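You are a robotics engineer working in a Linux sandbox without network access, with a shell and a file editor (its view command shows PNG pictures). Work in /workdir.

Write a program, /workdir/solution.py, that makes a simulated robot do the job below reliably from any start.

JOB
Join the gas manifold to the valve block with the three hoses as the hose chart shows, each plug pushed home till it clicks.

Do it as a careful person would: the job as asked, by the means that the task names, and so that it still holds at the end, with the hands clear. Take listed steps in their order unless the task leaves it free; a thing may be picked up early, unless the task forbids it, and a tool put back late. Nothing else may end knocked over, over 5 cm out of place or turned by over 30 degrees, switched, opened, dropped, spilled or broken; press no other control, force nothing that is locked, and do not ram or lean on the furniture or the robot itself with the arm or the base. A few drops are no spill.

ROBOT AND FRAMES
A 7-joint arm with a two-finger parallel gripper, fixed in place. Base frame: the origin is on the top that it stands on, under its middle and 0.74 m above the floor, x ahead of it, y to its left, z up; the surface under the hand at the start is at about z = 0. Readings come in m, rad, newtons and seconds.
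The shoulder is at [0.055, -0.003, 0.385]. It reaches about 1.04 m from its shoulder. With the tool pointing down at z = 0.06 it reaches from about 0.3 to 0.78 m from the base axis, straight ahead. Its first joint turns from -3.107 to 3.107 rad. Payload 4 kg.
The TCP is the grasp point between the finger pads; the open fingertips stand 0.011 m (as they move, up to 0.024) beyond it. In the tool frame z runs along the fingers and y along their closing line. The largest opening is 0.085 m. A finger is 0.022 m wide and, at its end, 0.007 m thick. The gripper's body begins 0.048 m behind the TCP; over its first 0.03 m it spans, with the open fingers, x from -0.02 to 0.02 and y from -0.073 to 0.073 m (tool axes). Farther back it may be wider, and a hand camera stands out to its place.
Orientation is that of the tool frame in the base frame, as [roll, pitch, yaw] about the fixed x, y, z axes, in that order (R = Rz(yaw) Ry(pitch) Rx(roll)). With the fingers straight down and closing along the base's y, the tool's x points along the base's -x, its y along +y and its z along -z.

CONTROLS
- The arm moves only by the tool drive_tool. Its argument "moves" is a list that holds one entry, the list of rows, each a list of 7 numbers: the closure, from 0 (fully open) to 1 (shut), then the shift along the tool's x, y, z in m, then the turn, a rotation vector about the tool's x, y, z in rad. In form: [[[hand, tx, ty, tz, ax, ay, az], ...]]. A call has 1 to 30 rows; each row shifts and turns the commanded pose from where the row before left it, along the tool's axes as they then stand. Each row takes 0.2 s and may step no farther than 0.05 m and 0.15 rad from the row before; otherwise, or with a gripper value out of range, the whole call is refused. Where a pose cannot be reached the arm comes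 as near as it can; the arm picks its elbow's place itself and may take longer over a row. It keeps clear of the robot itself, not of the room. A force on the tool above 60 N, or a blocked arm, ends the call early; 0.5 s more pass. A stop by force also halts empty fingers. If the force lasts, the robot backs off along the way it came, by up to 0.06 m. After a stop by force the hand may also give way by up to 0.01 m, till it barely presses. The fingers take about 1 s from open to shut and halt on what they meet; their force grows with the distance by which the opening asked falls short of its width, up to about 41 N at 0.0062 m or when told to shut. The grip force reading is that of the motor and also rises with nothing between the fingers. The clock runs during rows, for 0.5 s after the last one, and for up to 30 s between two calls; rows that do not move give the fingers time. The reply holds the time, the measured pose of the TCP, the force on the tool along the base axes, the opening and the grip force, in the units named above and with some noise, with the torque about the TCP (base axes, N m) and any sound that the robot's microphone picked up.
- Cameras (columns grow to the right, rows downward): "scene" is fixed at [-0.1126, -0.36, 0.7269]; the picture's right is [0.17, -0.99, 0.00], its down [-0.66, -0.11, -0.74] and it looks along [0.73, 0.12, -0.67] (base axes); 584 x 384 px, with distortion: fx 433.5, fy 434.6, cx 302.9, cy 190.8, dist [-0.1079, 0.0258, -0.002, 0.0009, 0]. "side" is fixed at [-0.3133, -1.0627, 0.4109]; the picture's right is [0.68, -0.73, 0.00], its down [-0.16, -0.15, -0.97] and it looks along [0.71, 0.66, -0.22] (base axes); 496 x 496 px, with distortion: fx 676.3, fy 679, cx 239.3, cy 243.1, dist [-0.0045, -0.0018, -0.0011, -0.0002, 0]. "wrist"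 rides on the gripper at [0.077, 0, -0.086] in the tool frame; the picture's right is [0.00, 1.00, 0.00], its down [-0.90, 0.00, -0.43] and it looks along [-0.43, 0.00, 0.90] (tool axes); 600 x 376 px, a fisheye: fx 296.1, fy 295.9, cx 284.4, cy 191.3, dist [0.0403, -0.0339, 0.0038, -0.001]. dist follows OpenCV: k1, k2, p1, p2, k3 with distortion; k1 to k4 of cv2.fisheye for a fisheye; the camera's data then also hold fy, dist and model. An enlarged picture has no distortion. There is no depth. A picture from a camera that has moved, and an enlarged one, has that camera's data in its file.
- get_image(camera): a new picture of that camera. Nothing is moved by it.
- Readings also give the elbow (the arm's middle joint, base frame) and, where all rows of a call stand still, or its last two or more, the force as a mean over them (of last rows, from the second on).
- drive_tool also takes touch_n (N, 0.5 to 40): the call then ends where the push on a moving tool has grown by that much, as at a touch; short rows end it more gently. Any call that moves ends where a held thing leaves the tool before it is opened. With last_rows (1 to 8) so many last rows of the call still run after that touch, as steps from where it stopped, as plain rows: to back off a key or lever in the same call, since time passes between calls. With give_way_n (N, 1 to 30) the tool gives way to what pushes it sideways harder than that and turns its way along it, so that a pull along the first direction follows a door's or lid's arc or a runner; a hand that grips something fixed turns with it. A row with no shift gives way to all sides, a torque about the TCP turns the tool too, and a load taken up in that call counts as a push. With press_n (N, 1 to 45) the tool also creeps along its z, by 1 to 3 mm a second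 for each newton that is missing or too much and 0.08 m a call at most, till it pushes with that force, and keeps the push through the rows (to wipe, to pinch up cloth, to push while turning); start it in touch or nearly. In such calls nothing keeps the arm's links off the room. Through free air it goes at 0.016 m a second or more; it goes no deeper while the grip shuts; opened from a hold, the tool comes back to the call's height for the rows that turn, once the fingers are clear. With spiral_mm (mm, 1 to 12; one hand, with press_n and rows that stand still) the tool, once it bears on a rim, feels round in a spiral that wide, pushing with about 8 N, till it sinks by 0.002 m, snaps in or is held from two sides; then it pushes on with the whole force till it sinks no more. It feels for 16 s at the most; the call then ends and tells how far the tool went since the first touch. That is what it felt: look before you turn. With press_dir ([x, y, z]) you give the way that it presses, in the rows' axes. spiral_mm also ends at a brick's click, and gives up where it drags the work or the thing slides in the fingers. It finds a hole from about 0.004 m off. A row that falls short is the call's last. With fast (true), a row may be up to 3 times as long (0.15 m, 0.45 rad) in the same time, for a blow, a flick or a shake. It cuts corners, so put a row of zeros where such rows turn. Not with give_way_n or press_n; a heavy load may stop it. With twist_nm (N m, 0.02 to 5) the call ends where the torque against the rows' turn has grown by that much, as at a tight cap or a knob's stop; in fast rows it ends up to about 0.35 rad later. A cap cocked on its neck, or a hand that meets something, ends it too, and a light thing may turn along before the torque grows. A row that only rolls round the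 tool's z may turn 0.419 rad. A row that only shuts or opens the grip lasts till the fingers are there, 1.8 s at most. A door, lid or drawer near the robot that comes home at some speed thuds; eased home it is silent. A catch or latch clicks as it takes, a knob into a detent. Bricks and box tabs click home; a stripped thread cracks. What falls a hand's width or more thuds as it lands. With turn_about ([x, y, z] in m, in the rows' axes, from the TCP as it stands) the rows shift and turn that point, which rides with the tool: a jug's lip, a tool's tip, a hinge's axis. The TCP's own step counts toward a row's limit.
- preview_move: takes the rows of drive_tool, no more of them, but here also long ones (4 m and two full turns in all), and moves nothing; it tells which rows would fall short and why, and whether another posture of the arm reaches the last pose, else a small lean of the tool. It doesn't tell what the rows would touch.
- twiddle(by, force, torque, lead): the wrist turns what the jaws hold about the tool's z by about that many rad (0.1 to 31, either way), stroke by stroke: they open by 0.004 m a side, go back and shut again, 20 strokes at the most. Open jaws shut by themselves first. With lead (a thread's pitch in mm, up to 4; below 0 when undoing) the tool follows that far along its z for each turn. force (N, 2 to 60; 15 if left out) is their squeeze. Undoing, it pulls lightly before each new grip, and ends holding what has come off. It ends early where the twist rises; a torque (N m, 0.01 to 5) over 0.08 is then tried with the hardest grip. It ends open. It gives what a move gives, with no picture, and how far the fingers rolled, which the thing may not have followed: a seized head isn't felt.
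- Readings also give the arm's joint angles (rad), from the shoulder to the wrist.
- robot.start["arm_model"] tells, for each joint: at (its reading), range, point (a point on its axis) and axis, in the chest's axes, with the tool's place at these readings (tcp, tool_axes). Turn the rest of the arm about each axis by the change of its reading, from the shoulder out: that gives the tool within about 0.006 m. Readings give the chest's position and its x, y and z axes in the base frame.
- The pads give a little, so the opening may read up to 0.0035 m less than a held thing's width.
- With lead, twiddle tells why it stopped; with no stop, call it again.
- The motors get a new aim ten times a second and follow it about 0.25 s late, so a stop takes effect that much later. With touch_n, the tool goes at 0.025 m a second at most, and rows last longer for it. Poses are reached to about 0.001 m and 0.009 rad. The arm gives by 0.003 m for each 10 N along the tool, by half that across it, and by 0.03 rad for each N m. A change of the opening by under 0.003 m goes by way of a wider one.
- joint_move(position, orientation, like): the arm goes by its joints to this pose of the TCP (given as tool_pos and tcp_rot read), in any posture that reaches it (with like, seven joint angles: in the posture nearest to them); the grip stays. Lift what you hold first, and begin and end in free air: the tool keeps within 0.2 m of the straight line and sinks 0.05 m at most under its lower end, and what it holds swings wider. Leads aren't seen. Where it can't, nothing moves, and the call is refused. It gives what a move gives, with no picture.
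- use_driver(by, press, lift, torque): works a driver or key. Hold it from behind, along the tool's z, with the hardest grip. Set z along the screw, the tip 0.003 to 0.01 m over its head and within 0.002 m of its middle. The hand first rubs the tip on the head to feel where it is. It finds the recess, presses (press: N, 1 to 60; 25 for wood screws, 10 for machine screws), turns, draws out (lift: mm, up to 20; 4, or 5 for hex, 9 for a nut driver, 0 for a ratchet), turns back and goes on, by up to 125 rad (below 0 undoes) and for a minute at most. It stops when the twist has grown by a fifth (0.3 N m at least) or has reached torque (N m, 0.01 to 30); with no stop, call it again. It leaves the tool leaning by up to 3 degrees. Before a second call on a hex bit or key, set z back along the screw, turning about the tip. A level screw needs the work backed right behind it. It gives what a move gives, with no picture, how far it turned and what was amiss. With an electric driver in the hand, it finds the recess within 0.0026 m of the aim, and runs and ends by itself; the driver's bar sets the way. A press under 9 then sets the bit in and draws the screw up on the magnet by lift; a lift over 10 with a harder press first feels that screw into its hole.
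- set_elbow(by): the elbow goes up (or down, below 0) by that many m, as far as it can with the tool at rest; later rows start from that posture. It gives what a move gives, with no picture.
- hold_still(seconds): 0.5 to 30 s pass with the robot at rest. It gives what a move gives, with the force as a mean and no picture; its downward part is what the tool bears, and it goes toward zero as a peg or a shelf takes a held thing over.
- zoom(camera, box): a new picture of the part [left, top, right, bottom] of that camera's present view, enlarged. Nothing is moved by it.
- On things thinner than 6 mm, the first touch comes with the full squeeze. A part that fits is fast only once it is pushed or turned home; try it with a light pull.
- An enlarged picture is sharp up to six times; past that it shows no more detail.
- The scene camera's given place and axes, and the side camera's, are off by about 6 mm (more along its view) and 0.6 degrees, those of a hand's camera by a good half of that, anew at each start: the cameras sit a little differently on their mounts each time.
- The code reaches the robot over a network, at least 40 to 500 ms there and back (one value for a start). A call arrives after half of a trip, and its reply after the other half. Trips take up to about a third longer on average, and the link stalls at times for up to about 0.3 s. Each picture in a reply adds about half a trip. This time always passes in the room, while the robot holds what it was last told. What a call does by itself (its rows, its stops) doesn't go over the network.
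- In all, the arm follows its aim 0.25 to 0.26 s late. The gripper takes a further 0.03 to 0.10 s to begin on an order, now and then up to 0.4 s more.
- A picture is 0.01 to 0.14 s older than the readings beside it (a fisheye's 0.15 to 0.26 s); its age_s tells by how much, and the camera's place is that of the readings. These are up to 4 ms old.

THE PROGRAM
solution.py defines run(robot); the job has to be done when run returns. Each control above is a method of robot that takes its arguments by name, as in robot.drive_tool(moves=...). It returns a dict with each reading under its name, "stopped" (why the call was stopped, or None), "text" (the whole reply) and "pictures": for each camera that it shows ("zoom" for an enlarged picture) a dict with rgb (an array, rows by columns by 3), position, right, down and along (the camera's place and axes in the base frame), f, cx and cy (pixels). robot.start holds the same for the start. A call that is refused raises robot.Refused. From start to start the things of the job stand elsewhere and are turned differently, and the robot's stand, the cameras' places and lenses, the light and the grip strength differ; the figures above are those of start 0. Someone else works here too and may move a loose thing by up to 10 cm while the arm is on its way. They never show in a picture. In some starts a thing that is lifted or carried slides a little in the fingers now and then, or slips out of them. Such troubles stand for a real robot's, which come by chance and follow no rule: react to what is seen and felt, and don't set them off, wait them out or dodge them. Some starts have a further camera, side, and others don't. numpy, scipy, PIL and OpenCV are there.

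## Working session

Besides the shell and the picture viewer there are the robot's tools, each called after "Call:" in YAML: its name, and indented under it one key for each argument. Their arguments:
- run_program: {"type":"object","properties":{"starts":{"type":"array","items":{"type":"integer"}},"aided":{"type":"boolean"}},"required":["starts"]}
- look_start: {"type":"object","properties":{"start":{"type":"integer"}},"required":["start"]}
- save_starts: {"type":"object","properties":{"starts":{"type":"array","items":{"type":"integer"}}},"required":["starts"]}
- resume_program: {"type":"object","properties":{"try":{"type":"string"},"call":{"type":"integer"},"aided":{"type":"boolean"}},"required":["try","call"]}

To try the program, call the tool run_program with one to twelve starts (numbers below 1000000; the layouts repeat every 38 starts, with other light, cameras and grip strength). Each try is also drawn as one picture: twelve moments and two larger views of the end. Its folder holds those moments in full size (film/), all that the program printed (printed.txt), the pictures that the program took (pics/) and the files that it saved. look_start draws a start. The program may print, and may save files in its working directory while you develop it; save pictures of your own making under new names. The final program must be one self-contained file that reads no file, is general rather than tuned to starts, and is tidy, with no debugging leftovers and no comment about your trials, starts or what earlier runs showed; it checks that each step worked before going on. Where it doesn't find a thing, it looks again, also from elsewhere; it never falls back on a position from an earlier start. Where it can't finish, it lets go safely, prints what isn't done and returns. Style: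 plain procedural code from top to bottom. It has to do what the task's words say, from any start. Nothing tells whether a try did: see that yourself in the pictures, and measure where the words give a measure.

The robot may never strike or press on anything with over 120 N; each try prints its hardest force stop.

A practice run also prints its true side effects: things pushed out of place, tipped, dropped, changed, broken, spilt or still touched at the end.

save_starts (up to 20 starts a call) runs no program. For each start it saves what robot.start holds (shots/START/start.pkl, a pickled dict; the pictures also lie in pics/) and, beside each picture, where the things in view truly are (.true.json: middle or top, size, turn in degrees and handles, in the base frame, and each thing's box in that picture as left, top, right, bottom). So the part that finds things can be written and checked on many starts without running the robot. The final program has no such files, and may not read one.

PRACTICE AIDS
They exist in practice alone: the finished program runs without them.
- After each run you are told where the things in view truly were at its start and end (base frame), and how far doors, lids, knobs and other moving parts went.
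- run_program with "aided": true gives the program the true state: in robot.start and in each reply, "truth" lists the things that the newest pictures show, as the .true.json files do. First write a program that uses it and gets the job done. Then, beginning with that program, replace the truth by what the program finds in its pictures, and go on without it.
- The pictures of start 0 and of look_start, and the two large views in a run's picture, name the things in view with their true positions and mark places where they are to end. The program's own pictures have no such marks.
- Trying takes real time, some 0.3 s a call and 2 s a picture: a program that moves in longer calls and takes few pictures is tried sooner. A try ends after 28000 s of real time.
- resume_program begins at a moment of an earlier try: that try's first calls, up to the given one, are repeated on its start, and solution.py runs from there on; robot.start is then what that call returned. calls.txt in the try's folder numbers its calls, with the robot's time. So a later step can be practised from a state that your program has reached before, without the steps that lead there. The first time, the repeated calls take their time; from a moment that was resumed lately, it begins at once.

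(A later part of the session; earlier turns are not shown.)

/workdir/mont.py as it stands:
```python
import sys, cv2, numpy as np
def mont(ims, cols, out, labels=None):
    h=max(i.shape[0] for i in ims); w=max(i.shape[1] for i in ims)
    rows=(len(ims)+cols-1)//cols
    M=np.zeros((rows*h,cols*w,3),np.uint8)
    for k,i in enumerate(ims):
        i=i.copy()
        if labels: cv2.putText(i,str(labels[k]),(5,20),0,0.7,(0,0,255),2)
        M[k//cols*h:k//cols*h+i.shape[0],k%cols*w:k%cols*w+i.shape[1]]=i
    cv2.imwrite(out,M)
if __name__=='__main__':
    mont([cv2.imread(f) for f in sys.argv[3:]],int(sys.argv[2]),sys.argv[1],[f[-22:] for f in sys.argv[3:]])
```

```bash
cd /workdir && md5sum solution.py && ls runs/049_start184 runs/049_start184/film; ls runs/049_start184/pics | grep png | tail -8; tail -3 runs/049_start184/calls.txt; cat runs/049_start184/printed.txt; python3 - <<'E'
import cv2,glob,numpy as np
from mont import mont
p=sorted(glob.glob('runs/049_start184/pics/*zoom*.png'))[-6:]
mont([cv2.imread(f) for f in p],3,'v/m.png')
ims=[]
for d in sorted(glob.glob('runs/049_start*')):
    im=cv2.imread(sorted(glob.glob(d+'/film/11_*.png'))[-1]); cv2.putText(im,d[-3:],(10,30),0,1,(0,0,255),2); ims.append(im)
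cv2.imwrite('v/ends.png',np.vstack([np.hstack(ims[i:i+3]) for i in range(0,12,3)]))
E
```

```text
62030f5765ac6f2306d1710213baf4ca  solution.py
runs/049_start184:
calls.txt
film
film.png
pics
printed.txt
solution.py

runs/049_start184/film:
00_0s.png
01_27s.png
02_53s.png
03_84s.png
04_111s.png
05_160s.png
06_208s.png
07_258s.png
08_332s.png
09_442s.png
10_555s.png
11_655s.png
345_zoom.png
353_zoom.png
365_zoom.png
368_zoom.png
371_zoom.png
374_zoom.png
377_zoom.png
380_zoom.png
335 650.5 s drive_tool
336 650.6 s zoom
337 655.1 s drive_tool
All six plugs are home.
```

View /workdir/v/m.png

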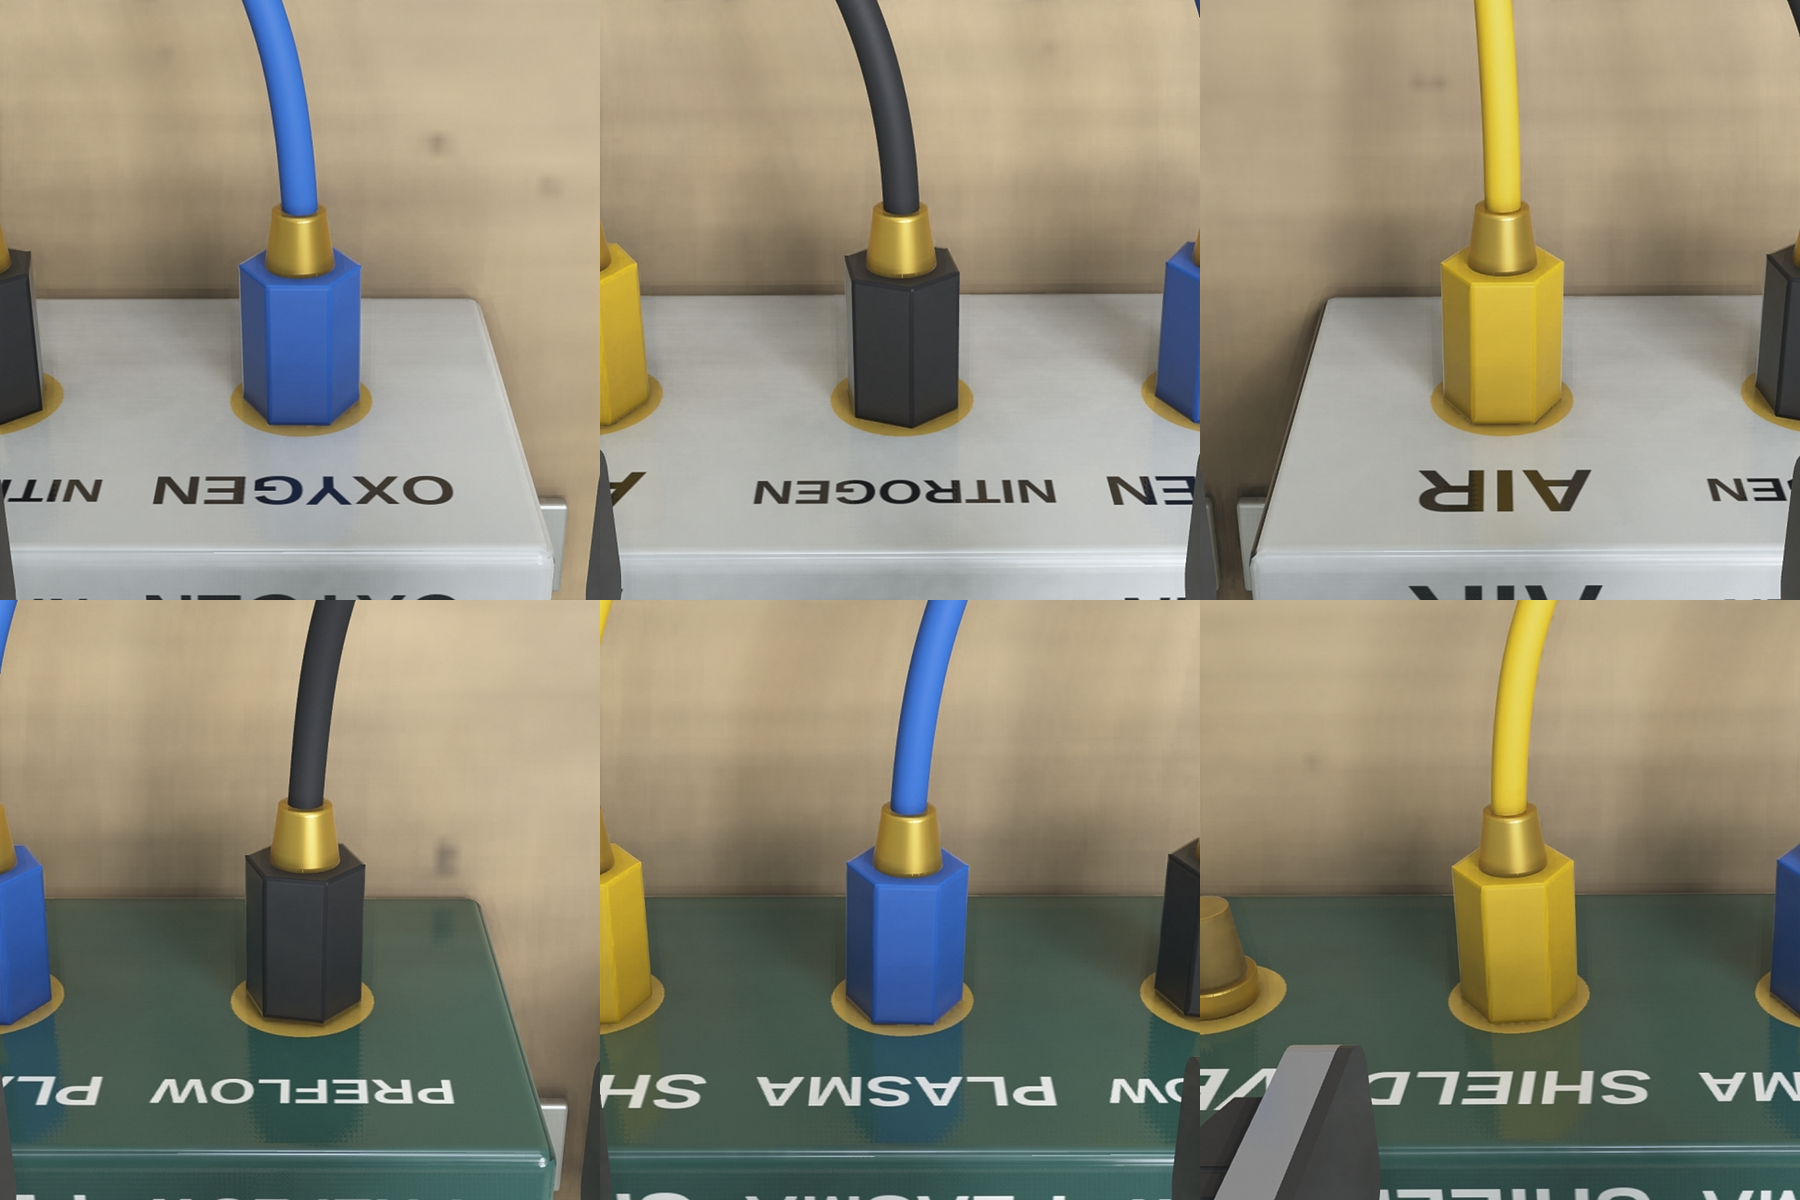

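View /workdir/v/ends.png

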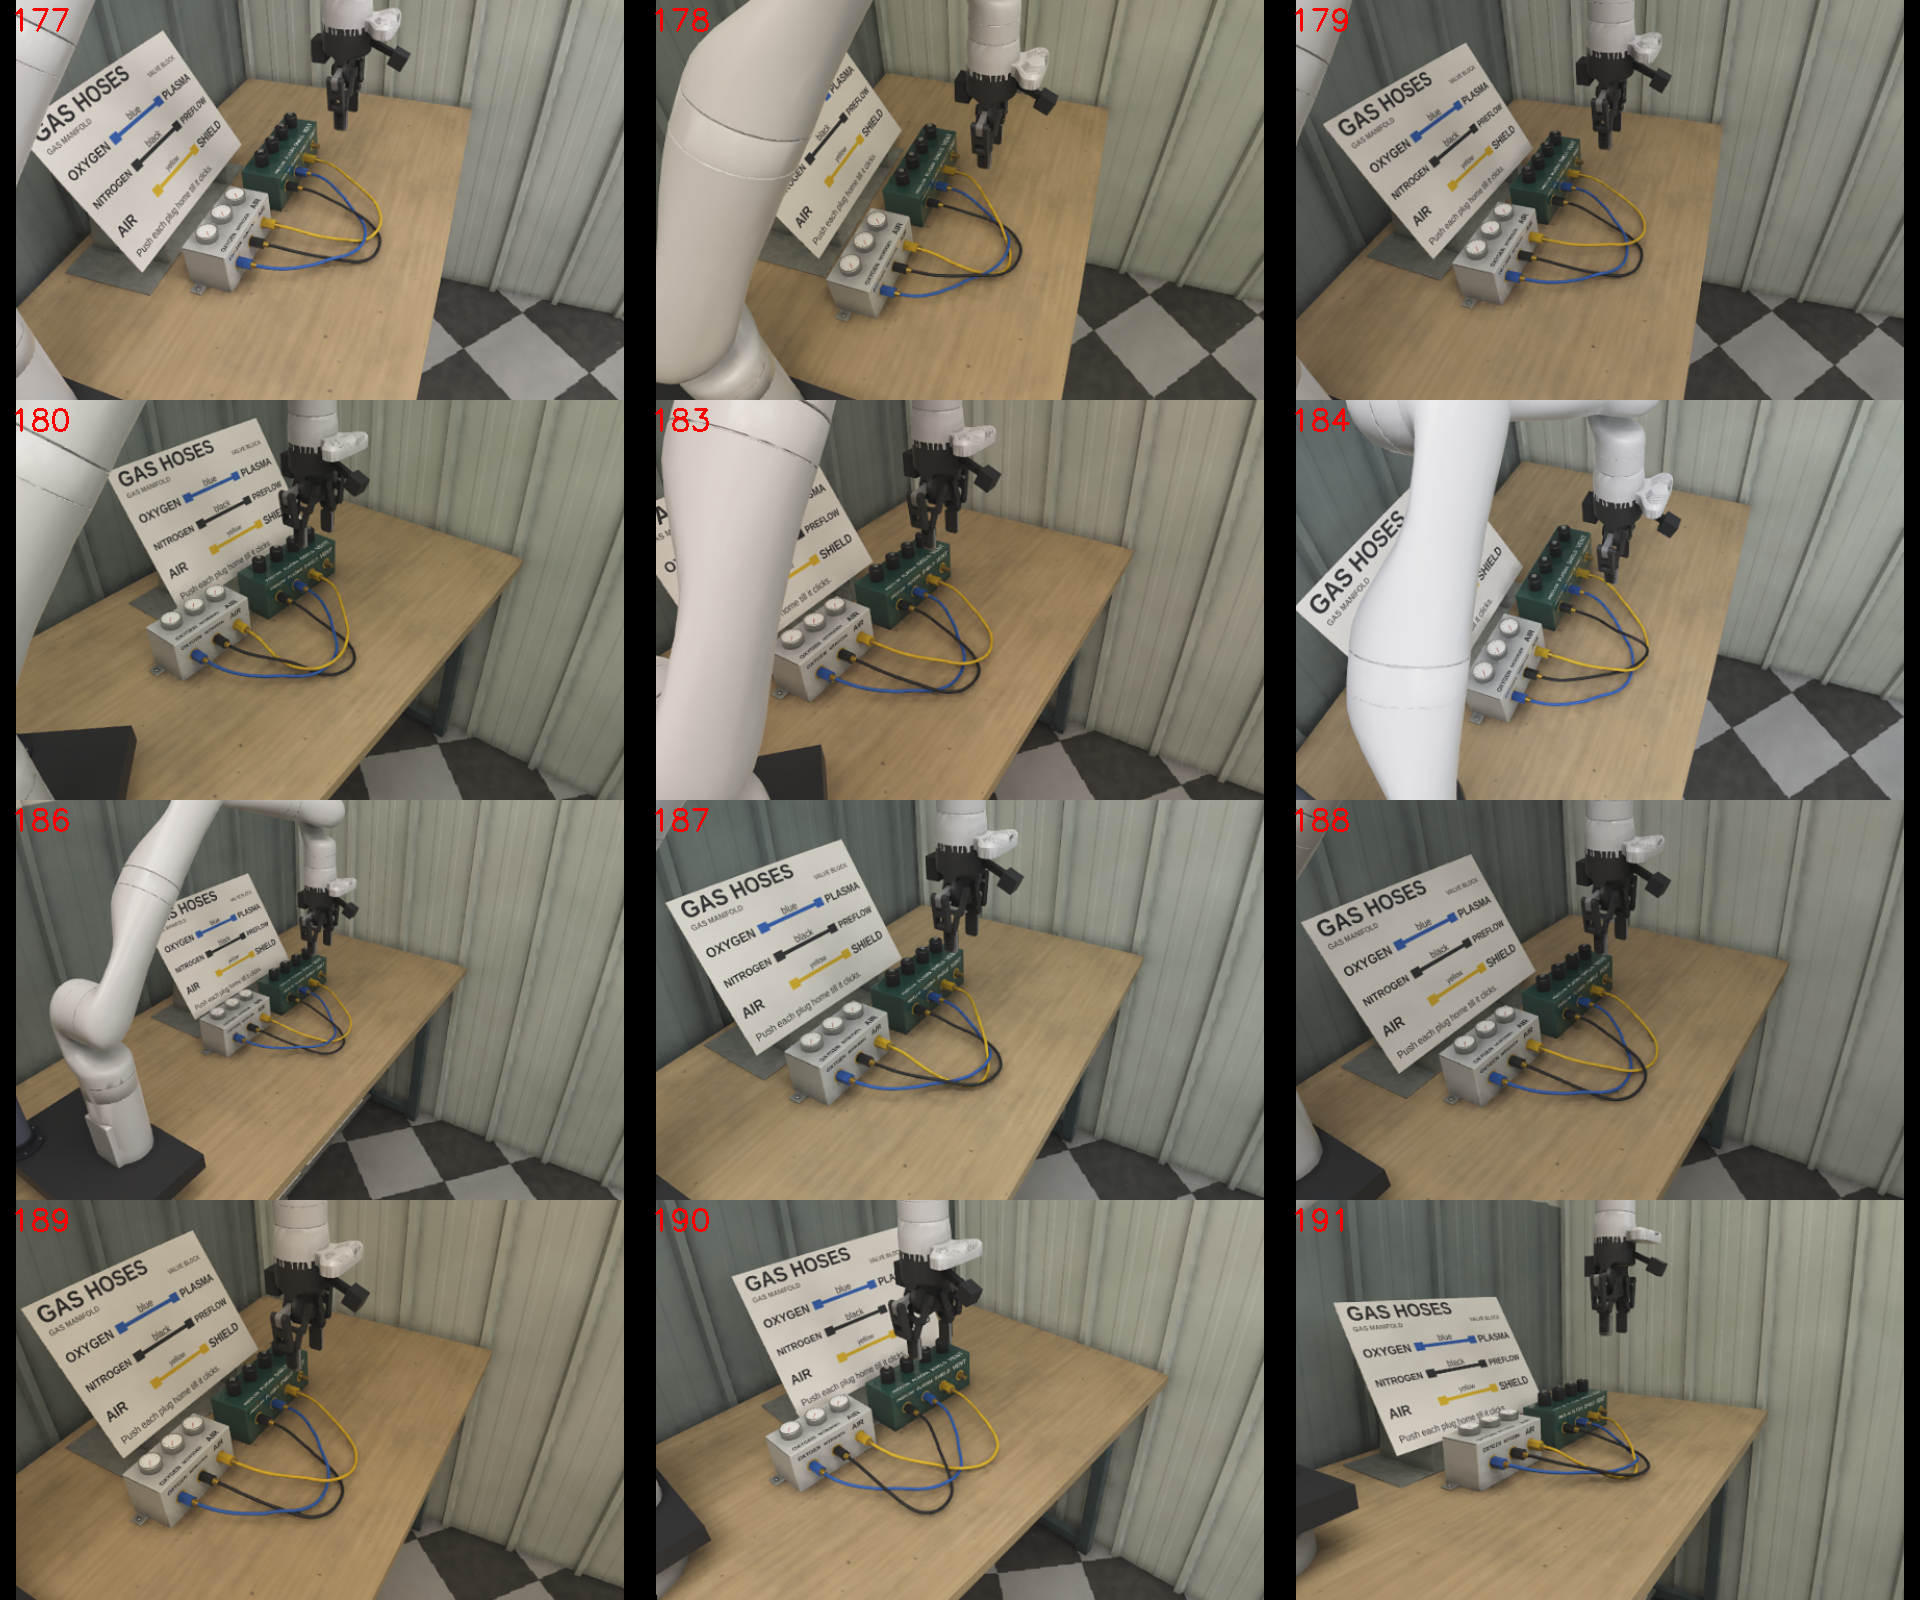

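Call:
run_program:
  starts: [192,193,195,196,197,199,200,201,203,204,205,206]

```text
start 192: the program ran to its end; ended at 590 s after 305 calls; force stops 0; side effects: none; picture: runs/050_start192/film.png
truly, at the start (base frame, m): blue hose middle [0.846, -0.248, 0.004]; blue plug middle [0.74, -0.15, 0.009], turned 27.0 degrees; blue plug middle [0.829, -0.104, 0.009], turned 27.0 degrees; black hose middle [0.348, -0.092, 0.004]; black plug middle [0.39, 0.046, 0.009], turned -37.0 degrees; black plug middle [0.469, -0.014, 0.009], turned -37.0 degrees; yellow hose middle [0.484, -0.244, 0.004]; yellow plug middle [0.46, -0.102, 0.009], turned -11.0 degrees; yellow plug middle [0.558, -0.12, 0.009], turned -11.0 degrees; hose chart middle [0.546, 0.288, 0.161], turned 1.0 degrees
truly, at the end (base frame, m): blue hose middle [0.579, -0.058, 0.026]; blue plug middle [0.435, 0.059, 0.045], turned 1.0 degrees; blue plug middle [0.724, 0.059, 0.045], turned -2.0 degrees; black hose middle [0.559, -0.066, 0.026]; black plug middle [0.49, 0.059, 0.045], turned 0.0 degrees; black plug middle [0.67, 0.059, 0.045], turned -1.0 degrees; yellow hose middle [0.66, -0.066, 0.023]; yellow plug middle [0.545, 0.059, 0.045], turned 0.0 degrees; yellow plug middle [0.78, 0.059, 0.045], turned -1.0 degrees; hose chart middle [0.546, 0.288, 0.161], turned 1.0 degrees
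All six plugs are home.

start 193: the program ran to its end; ended at 647 s after 339 calls; force stops 0; side effects: none; picture: runs/050_start193/film.png
truly, at the start (base frame, m): blue hose middle [0.774, 0.423, 0.004]; blue plug middle [0.634, 0.39, 0.009], turned 83.0 degrees; blue plug middle [0.646, 0.489, 0.009], turned 83.0 degrees; black hose middle [0.396, -0.027, 0.004]; black plug middle [0.302, 0.082, 0.009], turned 21.0 degrees; black plug middle [0.396, 0.117, 0.009], turned 21.0 degrees; yellow hose middle [0.591, 0.178, 0.004]; yellow plug middle [0.447, 0.182, 0.009], turned 68.0 degrees; yellow plug middle [0.484, 0.274, 0.009], turned 69.0 degrees; hose chart middle [0.322, 0.433, 0.161], turned 47.0 degrees
truly, at the end (base frame, m): blue hose middle [0.522, 0.157, 0.03]; blue plug middle [0.337, 0.137, 0.045], turned 46.0 degrees; blue plug middle [0.541, 0.342, 0.045], turned 44.0 degrees; black hose middle [0.533, 0.149, 0.023]; black plug middle [0.376, 0.176, 0.045], turned 45.0 degrees; black plug middle [0.503, 0.303, 0.045], turned 45.0 degrees; yellow hose middle [0.584, 0.209, 0.023]; yellow plug middle [0.414, 0.215, 0.045], turned 45.0 degrees; yellow plug middle [0.58, 0.381, 0.045], turned 43.0 degrees; hose chart middle [0.322, 0.433, 0.161], turned 47.0 degrees
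All six plugs are home.

start 195: the program ran to its end; ended at 649 s after 334 calls; force stops 0; side effects: none; picture: runs/050_start195/film.png
truly, at the start (base frame, m): blue hose middle [0.809, -0.105, 0.004]; blue plug middle [0.769, 0.033, 0.009], turned -4.0 degrees; blue plug middle [0.868, 0.026, 0.009], turned -4.0 degrees; black hose middle [0.448, -0.129, 0.004]; black plug middle [0.406, 0.009, 0.009], turned -4.0 degrees; black plug middle [0.506, 0.003, 0.009], turned -3.0 degrees; yellow hose middle [0.609, -0.18, 0.004]; yellow plug middle [0.576, -0.039, 0.009], turned -7.0 degrees; yellow plug middle [0.675, -0.051, 0.009], turned -7.0 degrees; hose chart middle [0.562, 0.305, 0.161], turned -2.0 degrees
truly, at the end (base frame, m): blue hose middle [0.58, -0.057, 0.023]; blue plug middle [0.435, 0.059, 0.045], turned 0.0 degrees; blue plug middle [0.725, 0.058, 0.045], turned -1.0 degrees; black hose middle [0.58, -0.07, 0.022]; black plug middle [0.49, 0.058, 0.045], turned 0.0 degrees; black plug middle [0.67, 0.059, 0.045], turned -1.0 degrees; yellow hose middle [0.662, -0.067, 0.027]; yellow plug middle [0.545, 0.059, 0.045], turned -1.0 degrees; yellow plug middle [0.78, 0.058, 0.045], turned 0.0 degrees; hose chart middle [0.562, 0.305, 0.161], turned -2.0 degrees
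All six plugs are home.

start 196: the program ran to its end; ended at 458 s after 254 calls; force stops 0; side effects: none; picture: runs/050_start196/film.png
truly, at the start (base frame, m): blue hose middle [0.29, -0.76, 0.004]; blue plug middle [0.369, -0.639, 0.009], turned -53.0 degrees; blue plug middle [0.429, -0.719, 0.009], turned -53.0 degrees; black hose middle [0.041, -0.298, 0.004]; black plug middle [0.158, -0.214, 0.009], turned -75.0 degrees; black plug middle [0.184, -0.311, 0.009], turned -75.0 degrees; yellow hose middle [0.147, -0.482, 0.004]; yellow plug middle [0.261, -0.394, 0.009], turned -73.0 degrees; yellow plug middle [0.291, -0.49, 0.009], turned -73.0 degrees
truly, at the end (base frame, m): blue hose middle [0.275, -0.496, 0.033]; blue plug middle [0.244, -0.302, 0.045], turned -43.0 degrees; blue plug middle [0.448, -0.506, 0.045], turned -46.0 degrees; black hose middle [0.254, -0.496, 0.023]; black plug middle [0.282, -0.341, 0.045], turned -44.0 degrees; black plug middle [0.409, -0.468, 0.045], turned -46.0 degrees; yellow hose middle [0.303, -0.532, 0.028]; yellow plug middle [0.321, -0.379, 0.045], turned -46.0 degrees; yellow plug middle [0.486, -0.545, 0.045], turned -47.0 degrees; hose chart middle [0.535, -0.252, 0.161], turned -41.0 degrees
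All six plugs are home.

start 197: the program ran to its end; ended at 558 s after 308 calls; force stops 0; side effects: none; picture: runs/050_start197/film.png
truly, at the start (base frame, m): blue hose middle [0.667, 0.346, 0.004]; blue plug middle [0.578, 0.46, 0.009], turned 18.0 degrees; blue plug middle [0.673, 0.49, 0.009], turned 18.0 degrees; black hose middle [0.453, 0.097, 0.004]; black plug middle [0.323, 0.16, 0.009], turned 44.0 degrees; black plug middle [0.395, 0.229, 0.009], turned 44.0 degrees; yellow hose middle [0.634, 0.26, 0.006]; yellow plug middle [0.493, 0.303, 0.009], turned 55.0 degrees; yellow plug middle [0.559, 0.382, 0.009], turned 51.0 degrees; hose chart middle [0.332, 0.613, 0.161], turned 48.0 degrees
truly, at the end (base frame, m): blue hose middle [0.531, 0.308, 0.032]; blue plug middle [0.337, 0.279, 0.045], turned 47.0 degrees; blue plug middle [0.541, 0.483, 0.045], turned 44.0 degrees; black hose middle [0.541, 0.301, 0.023]; black plug middle [0.376, 0.318, 0.045], turned 46.0 degrees; black plug middle [0.503, 0.445, 0.044], turned 44.0 degrees; yellow hose middle [0.568, 0.34, 0.027]; yellow plug middle [0.415, 0.356, 0.045], turned 43.0 degrees; yellow plug middle [0.58, 0.522, 0.045], turned 44.0 degrees; hose chart middle [0.332, 0.613, 0.161], turned 48.0 degrees
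All six plugs are home.

start 199: the program ran to its end; ended at 468 s after 253 calls; force stops 0; side effects: none; picture: runs/050_start199/film.png
truly, at the start (base frame, m): blue hose middle [0.795, 0.338, 0.004]; blue plug middle [0.66, 0.388, 0.009], turned 50.0 degrees; blue plug middle [0.725, 0.464, 0.009], turned 50.0 degrees; black hose middle [0.523, 0.163, 0.004]; black plug middle [0.379, 0.179, 0.009], turned 63.0 degrees; black plug middle [0.424, 0.268, 0.009], turned 63.0 degrees; yellow hose middle [0.649, 0.225, 0.004]; yellow plug middle [0.507, 0.249, 0.009], turned 60.0 degrees; yellow plug middle [0.557, 0.336, 0.009], turned 60.0 degrees
truly, at the end (base frame, m): blue hose middle [0.531, 0.309, 0.034]; blue plug middle [0.337, 0.279, 0.045], turned 47.0 degrees; blue plug middle [0.542, 0.483, 0.045], turned 44.0 degrees; black hose middle [0.52, 0.28, 0.029]; black plug middle [0.376, 0.317, 0.045], turned 45.0 degrees; black plug middle [0.503, 0.444, 0.045], turned 44.0 degrees; yellow hose middle [0.566, 0.338, 0.03]; yellow plug middle [0.414, 0.356, 0.045], turned 44.0 degrees; yellow plug middle [0.58, 0.522, 0.045], turned 43.0 degrees; hose chart middle [0.209, 0.501, 0.161], turned 45.0 degrees
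All six plugs are home.

start 200: the program ran to its end; ended at 737 s after 364 calls; force stops 0; side effects: none; picture: runs/050_start200/film.png
truly, at the start (base frame, m): blue hose middle [0.83, -0.162, 0.004]; blue plug middle [0.765, -0.033, 0.009], turned 7.0 degrees; blue plug middle [0.864, -0.021, 0.009], turned 7.0 degrees; black hose middle [0.384, -0.093, 0.004]; black plug middle [0.404, 0.05, 0.009], turned -28.0 degrees; black plug middle [0.492, 0.003, 0.009], turned -28.0 degrees; yellow hose middle [0.714, -0.1, 0.004]; yellow plug middle [0.643, 0.023, 0.009], turned 13.0 degrees; yellow plug middle [0.741, 0.045, 0.009], turned 13.0 degrees
truly, at the end (base frame, m): blue hose middle [0.644, -0.006, 0.032]; blue plug middle [0.485, 0.109, 0.045], turned 1.0 degrees; blue plug middle [0.775, 0.108, 0.045], turned -1.0 degrees; black hose middle [0.63, -0.021, 0.021]; black plug middle [0.54, 0.108, 0.045], turned 0.0 degrees; black plug middle [0.72, 0.108, 0.044], turned -1.0 degrees; yellow hose middle [0.69, -0.012, 0.028]; yellow plug middle [0.595, 0.109, 0.045], turned 0.0 degrees; yellow plug middle [0.83, 0.109, 0.045], turned -1.0 degrees; hose chart middle [0.634, 0.359, 0.161], turned -2.0 degrees
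All six plugs are home.

start 201: the program ran to its end; ended at 473 s after 243 calls; force stops 0; side effects: none; picture: runs/050_start201/film.png
truly, at the start (base frame, m): blue hose middle [0.757, -0.052, 0.004]; blue plug middle [0.703, 0.082, 0.009], turned 2.0 degrees; blue plug middle [0.803, 0.085, 0.009], turned 2.0 degrees; black hose middle [0.342, -0.069, 0.004]; black plug middle [0.374, 0.071, 0.009], turned -33.0 degrees; black plug middle [0.459, 0.018, 0.009], turned -32.0 degrees; yellow hose middle [0.415, -0.185, 0.005]; yellow plug middle [0.389, -0.039, 0.009], turned -6.0 degrees; yellow plug middle [0.497, -0.066, 0.009], turned -14.0 degrees; hose chart middle [0.442, 0.357, 0.161], turned 0.0 degrees
truly, at the end (base frame, m): blue hose middle [0.531, -0.008, 0.027]; blue plug middle [0.385, 0.109, 0.045], turned 1.0 degrees; blue plug middle [0.675, 0.109, 0.045], turned 0.0 degrees; black hose middle [0.529, -0.022, 0.024]; black plug middle [0.44, 0.108, 0.045], turned 0.0 degrees; black plug middle [0.62, 0.108, 0.045], turned 0.0 degrees; yellow hose middle [0.611, -0.016, 0.023]; yellow plug middle [0.495, 0.109, 0.045], turned 1.0 degrees; yellow plug middle [0.73, 0.108, 0.045], turned -2.0 degrees; hose chart middle [0.442, 0.357, 0.161], turned 0.0 degrees
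All six plugs are home.

start 203: the program ran to its end; ended at 495 s after 264 calls; force stops 0; side effects: none; picture: runs/050_start203/film.png
truly, at the start (base frame, m): blue hose middle [0.557, 0.471, 0.004]; blue plug middle [0.469, 0.585, 0.009], turned 17.0 degrees; blue plug middle [0.564, 0.615, 0.009], turned 17.0 degrees; black hose middle [0.375, 0.277, 0.007]; black plug middle [0.228, 0.282, 0.009], turned 70.0 degrees; black plug middle [0.269, 0.366, 0.009], turned 72.0 degrees; yellow hose middle [0.394, 0.385, 0.004]; yellow plug middle [0.29, 0.481, 0.009], turned 27.0 degrees; yellow plug middle [0.376, 0.53, 0.009], turned 28.0 degrees
truly, at the end (base frame, m): blue hose middle [0.387, 0.449, 0.027]; blue plug middle [0.196, 0.42, 0.045], turned 46.0 degrees; blue plug middle [0.4, 0.625, 0.045], turned 43.0 degrees; black hose middle [0.4, 0.442, 0.026]; black plug middle [0.234, 0.459, 0.045], turned 46.0 degrees; black plug middle [0.361, 0.586, 0.045], turned 44.0 degrees; yellow hose middle [0.42, 0.478, 0.027]; yellow plug middle [0.273, 0.498, 0.045], turned 44.0 degrees; yellow plug middle [0.439, 0.663, 0.045], turned 44.0 degrees; hose chart middle [0.201, 0.745, 0.161], turned 42.0 degrees
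All six plugs are home.

start 204: the program ran to its end; ended at 533 s after 262 calls; force stops 0; side effects: none; picture: runs/050_start204/film.png
truly, at the start (base frame, m): blue hose middle [0.808, -0.023, 0.004]; blue plug middle [0.713, 0.085, 0.009], turned 21.0 degrees; blue plug middle [0.806, 0.121, 0.009], turned 21.0 degrees; black hose middle [0.446, -0.019, 0.004]; black plug middle [0.37, 0.104, 0.009], turned 11.0 degrees; black plug middle [0.469, 0.124, 0.009], turned 11.0 degrees; yellow hose middle [0.603, 0.009, 0.004]; yellow plug middle [0.559, 0.146, 0.009], turned -2.0 degrees; yellow plug middle [0.659, 0.142, 0.009], turned -2.0 degrees; hose chart middle [0.496, 0.436, 0.161], turned 2.0 degrees
truly, at the end (base frame, m): blue hose middle [0.531, 0.091, 0.03]; blue plug middle [0.385, 0.209, 0.045], turned 0.0 degrees; blue plug middle [0.675, 0.209, 0.045], turned 0.0 degrees; black hose middle [0.559, 0.084, 0.025]; black plug middle [0.44, 0.208, 0.045], turned 1.0 degrees; black plug middle [0.62, 0.208, 0.045], turned -1.0 degrees; yellow hose middle [0.599, 0.085, 0.025]; yellow plug middle [0.495, 0.209, 0.045], turned 0.0 degrees; yellow plug middle [0.729, 0.208, 0.045], turned -2.0 degrees; hose chart middle [0.496, 0.436, 0.161], turned 2.0 degrees
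All six plugs are home.

start 205: the program ran to its end; ended at 514 s after 269 calls; force stops 0; side effects: none; picture: runs/050_start205/film.png
truly, at the start (base frame, m): blue hose middle [0.698, -0.464, 0.003]; blue plug middle [0.595, -0.362, 0.009], turned 26.0 degrees; blue plug middle [0.686, -0.32, 0.009], turned 25.0 degrees; black hose middle [0.481, -0.315, 0.004]; black plug middle [0.383, -0.21, 0.009], turned 23.0 degrees; black plug middle [0.475, -0.171, 0.009], turned 23.0 degrees; yellow hose middle [0.585, -0.33, 0.006]; yellow plug middle [0.578, -0.183, 0.009], turned -24.0 degrees; yellow plug middle [0.669, -0.224, 0.009], turned -24.0 degrees; hose chart middle [0.544, 0.092, 0.161], turned -1.0 degrees
truly, at the end (base frame, m): blue hose middle [0.532, -0.257, 0.023]; blue plug middle [0.385, -0.141, 0.045], turned 1.0 degrees; blue plug middle [0.675, -0.141, 0.045], turned -1.0 degrees; black hose middle [0.529, -0.272, 0.024]; black plug middle [0.44, -0.142, 0.045], turned 1.0 degrees; black plug middle [0.62, -0.142, 0.045], turned -1.0 degrees; yellow hose middle [0.617, -0.263, 0.024]; yellow plug middle [0.495, -0.141, 0.045], turned 0.0 degrees; yellow plug middle [0.73, -0.142, 0.045], turned -1.0 degrees; hose chart middle [0.544, 0.092, 0.161], turned -1.0 degrees
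All six plugs are home.

start 206: the program ran to its end; ended at 419 s after 222 calls; force stops 0; side effects: none; picture: runs/050_start206/film.png
truly, at the start (base frame, m): blue hose middle [0.724, -0.042, 0.004]; blue plug middle [0.701, 0.101, 0.009], turned -11.0 degrees; blue plug middle [0.799, 0.081, 0.009], turned -11.0 degrees; black hose middle [0.311, 0.028, 0.004]; black plug middle [0.345, 0.168, 0.009], turned -34.0 degrees; black plug middle [0.428, 0.113, 0.009], turned -34.0 degrees; yellow hose middle [0.57, -0.042, 0.004]; yellow plug middle [0.54, 0.099, 0.009], turned -8.0 degrees; yellow plug middle [0.639, 0.085, 0.009], turned -8.0 degrees
truly, at the end (base frame, m): blue hose middle [0.53, 0.091, 0.03]; blue plug middle [0.385, 0.209, 0.045], turned 0.0 degrees; blue plug middle [0.675, 0.208, 0.045], turned -1.0 degrees; black hose middle [0.531, 0.079, 0.023]; black plug middle [0.44, 0.209, 0.045], turned 1.0 degrees; black plug middle [0.62, 0.208, 0.045], turned -1.0 degrees; yellow hose middle [0.61, 0.084, 0.023]; yellow plug middle [0.495, 0.209, 0.045], turned 0.0 degrees; yellow plug middle [0.73, 0.208, 0.045], turned -1.0 degrees; hose chart middle [0.53, 0.428, 0.161], turned 4.0 degrees
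All six plugs are home.
```

```bash
cd /workdir && md5sum solution.py v/final_049.py && wc -l solution.py && ls -d runs/050_start* && ls runs/050_start192 runs/050_start192/film && for d in runs/050_start* runs/049_start*; do echo "== $d"; cat $d/printed.txt | head -20; done
```

```text
62030f5765ac6f2306d1710213baf4ca  solution.py
62030f5765ac6f2306d1710213baf4ca  v/final_049.py
1384 solution.py
runs/050_start192
runs/050_start193
runs/050_start195
runs/050_start196
runs/050_start197
runs/050_start199
runs/050_start200
runs/050_start201
runs/050_start203
runs/050_start204
runs/050_start205
runs/050_start206
runs/050_start192:
calls.txt
film
film.png
pics
printed.txt
solution.py

runs/050_start192/film:
00_0s.png
01_29s.png
02_52s.png
03_89s.png
04_124s.png
05_154s.png
06_183s.png
07_232s.png
08_289s.png
09_375s.png
10_485s.png
11_590s.png
== runs/050_start192
All six plugs are home.
== runs/050_start193
All six plugs are home.
== runs/050_start195
All six plugs are home.
== runs/050_start196
All six plugs are home.
== runs/050_start197
All six plugs are home.
== runs/050_start199
All six plugs are home.
== runs/050_start200
All six plugs are home.
== runs/050_start201
All six plugs are home.
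== runs/050_start203
All six plugs are home.
== runs/050_start204
All six plugs are home.
== runs/050_start205
All six plugs are home.
== runs/050_start206
All six plugs are home.
== runs/049_start177
All six plugs are home.
== runs/049_start178
All six plugs are home.
== runs/049_start179
All six plugs are home.
== runs/049_start180
All six plugs are home.
== runs/049_start183
All six plugs are home.
== runs/049_start184
All six plugs are home.
== runs/049_start186
All six plugs are home.
== runs/049_start187
All six plugs are home.
== runs/049_start188
All six plugs are home.
== runs/049_start189
All six plugs are home.
== runs/049_start190
All six plugs are home.
== runs/049_start191
All six plugs are home.
```

```bash
cd /workdir && python3 - <<'E'
import glob
from PIL import Image, ImageDraw
fs=sorted(glob.glob('runs/050_start*/film/11_*.png'))
print(fs)
ims=[Image.open(f).convert('RGB') for f in fs]
w=max(i.width for i in ims);h=max(i.height for i in ims)
print(w,h,len(ims))
cols=3
rows=(len(ims)+cols-1)//cols
M=Image.new('RGB',(cols*w,rows*h))
for k,(f,i) in enumerate(zip(fs,ims)):
    ImageDraw.Draw(i).text((5,h-15),f.split('/')[1],fill=(255,255,0))
    M.paste(i,((k%cols)*w,(k//cols)*h))
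M.save('/tmp/end050.png')
E
```

```text
['runs/050_start192/film/11_590s.png', 'runs/050_start193/film/11_647s.png', 'runs/050_start195/film/11_649s.png', 'runs/050_start196/film/11_458s.png', 'runs/050_start197/film/11_558s.png', 'runs/050_start199/film/11_468s.png', 'runs/050_start200/film/11_737s.png', 'runs/050_start201/film/11_473s.png', 'runs/050_start203/film/11_495s.png', 'runs/050_start204/film/11_533s.png', 'runs/050_start205/film/11_514s.png', 'runs/050_start206/film/11_419s.png']
640 400 12
```

View /tmp/end050.png

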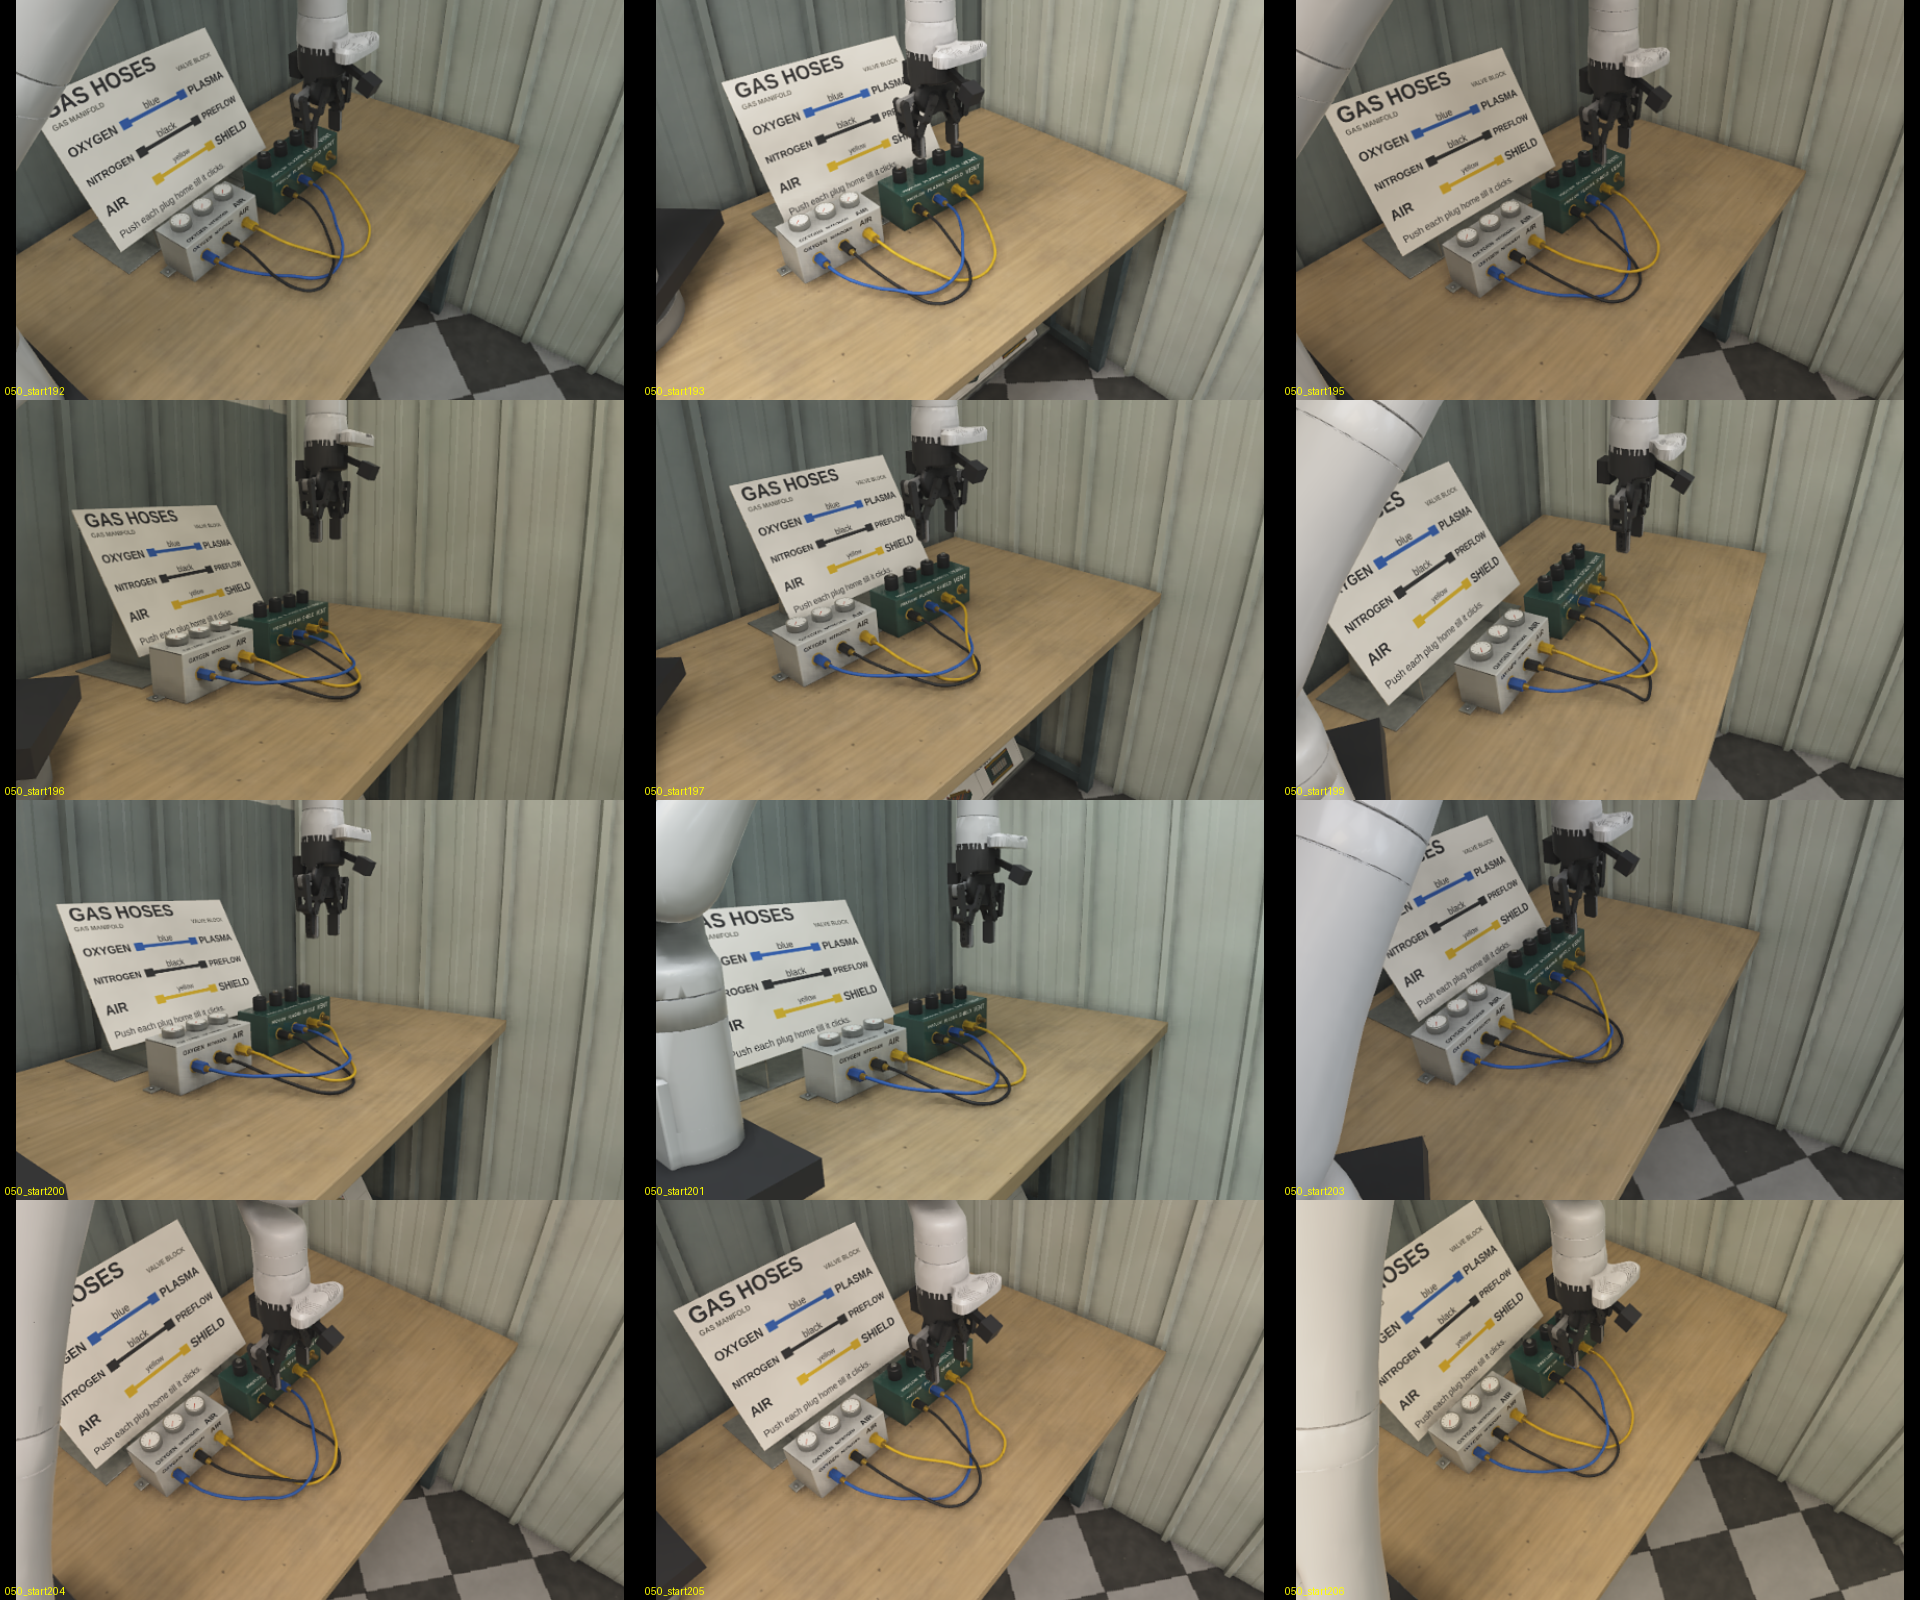

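```bash
cd /workdir && head -8 runs/050_start192/calls.txt | cut -c1-220; echo ...; grep -il -E "thud|slip|left the|click|stopped" runs/049_start*/calls.txt runs/050_start*/calls.txt | wc -l; for d in runs/049_start* runs/050_start*; do cmp -s $d/solution.py solution.py && echo -n "same " || echo -n "DIFF "; done; echo; grep -n -E "open\(|pickle|truth|imwrite|\.save\(" solution.py | head
```

```text
1 1.5 s drive_tool
2 12.4 s joint_move
3 14.1 s drive_tool
4 14.9 s drive_tool
5 15.1 s zoom
6 17.5 s drive_tool
7 18.4 s drive_tool
8 18.5 s zoom
...
0
same same same same same same same same same same same same same same same same same same same same same same same same 
```

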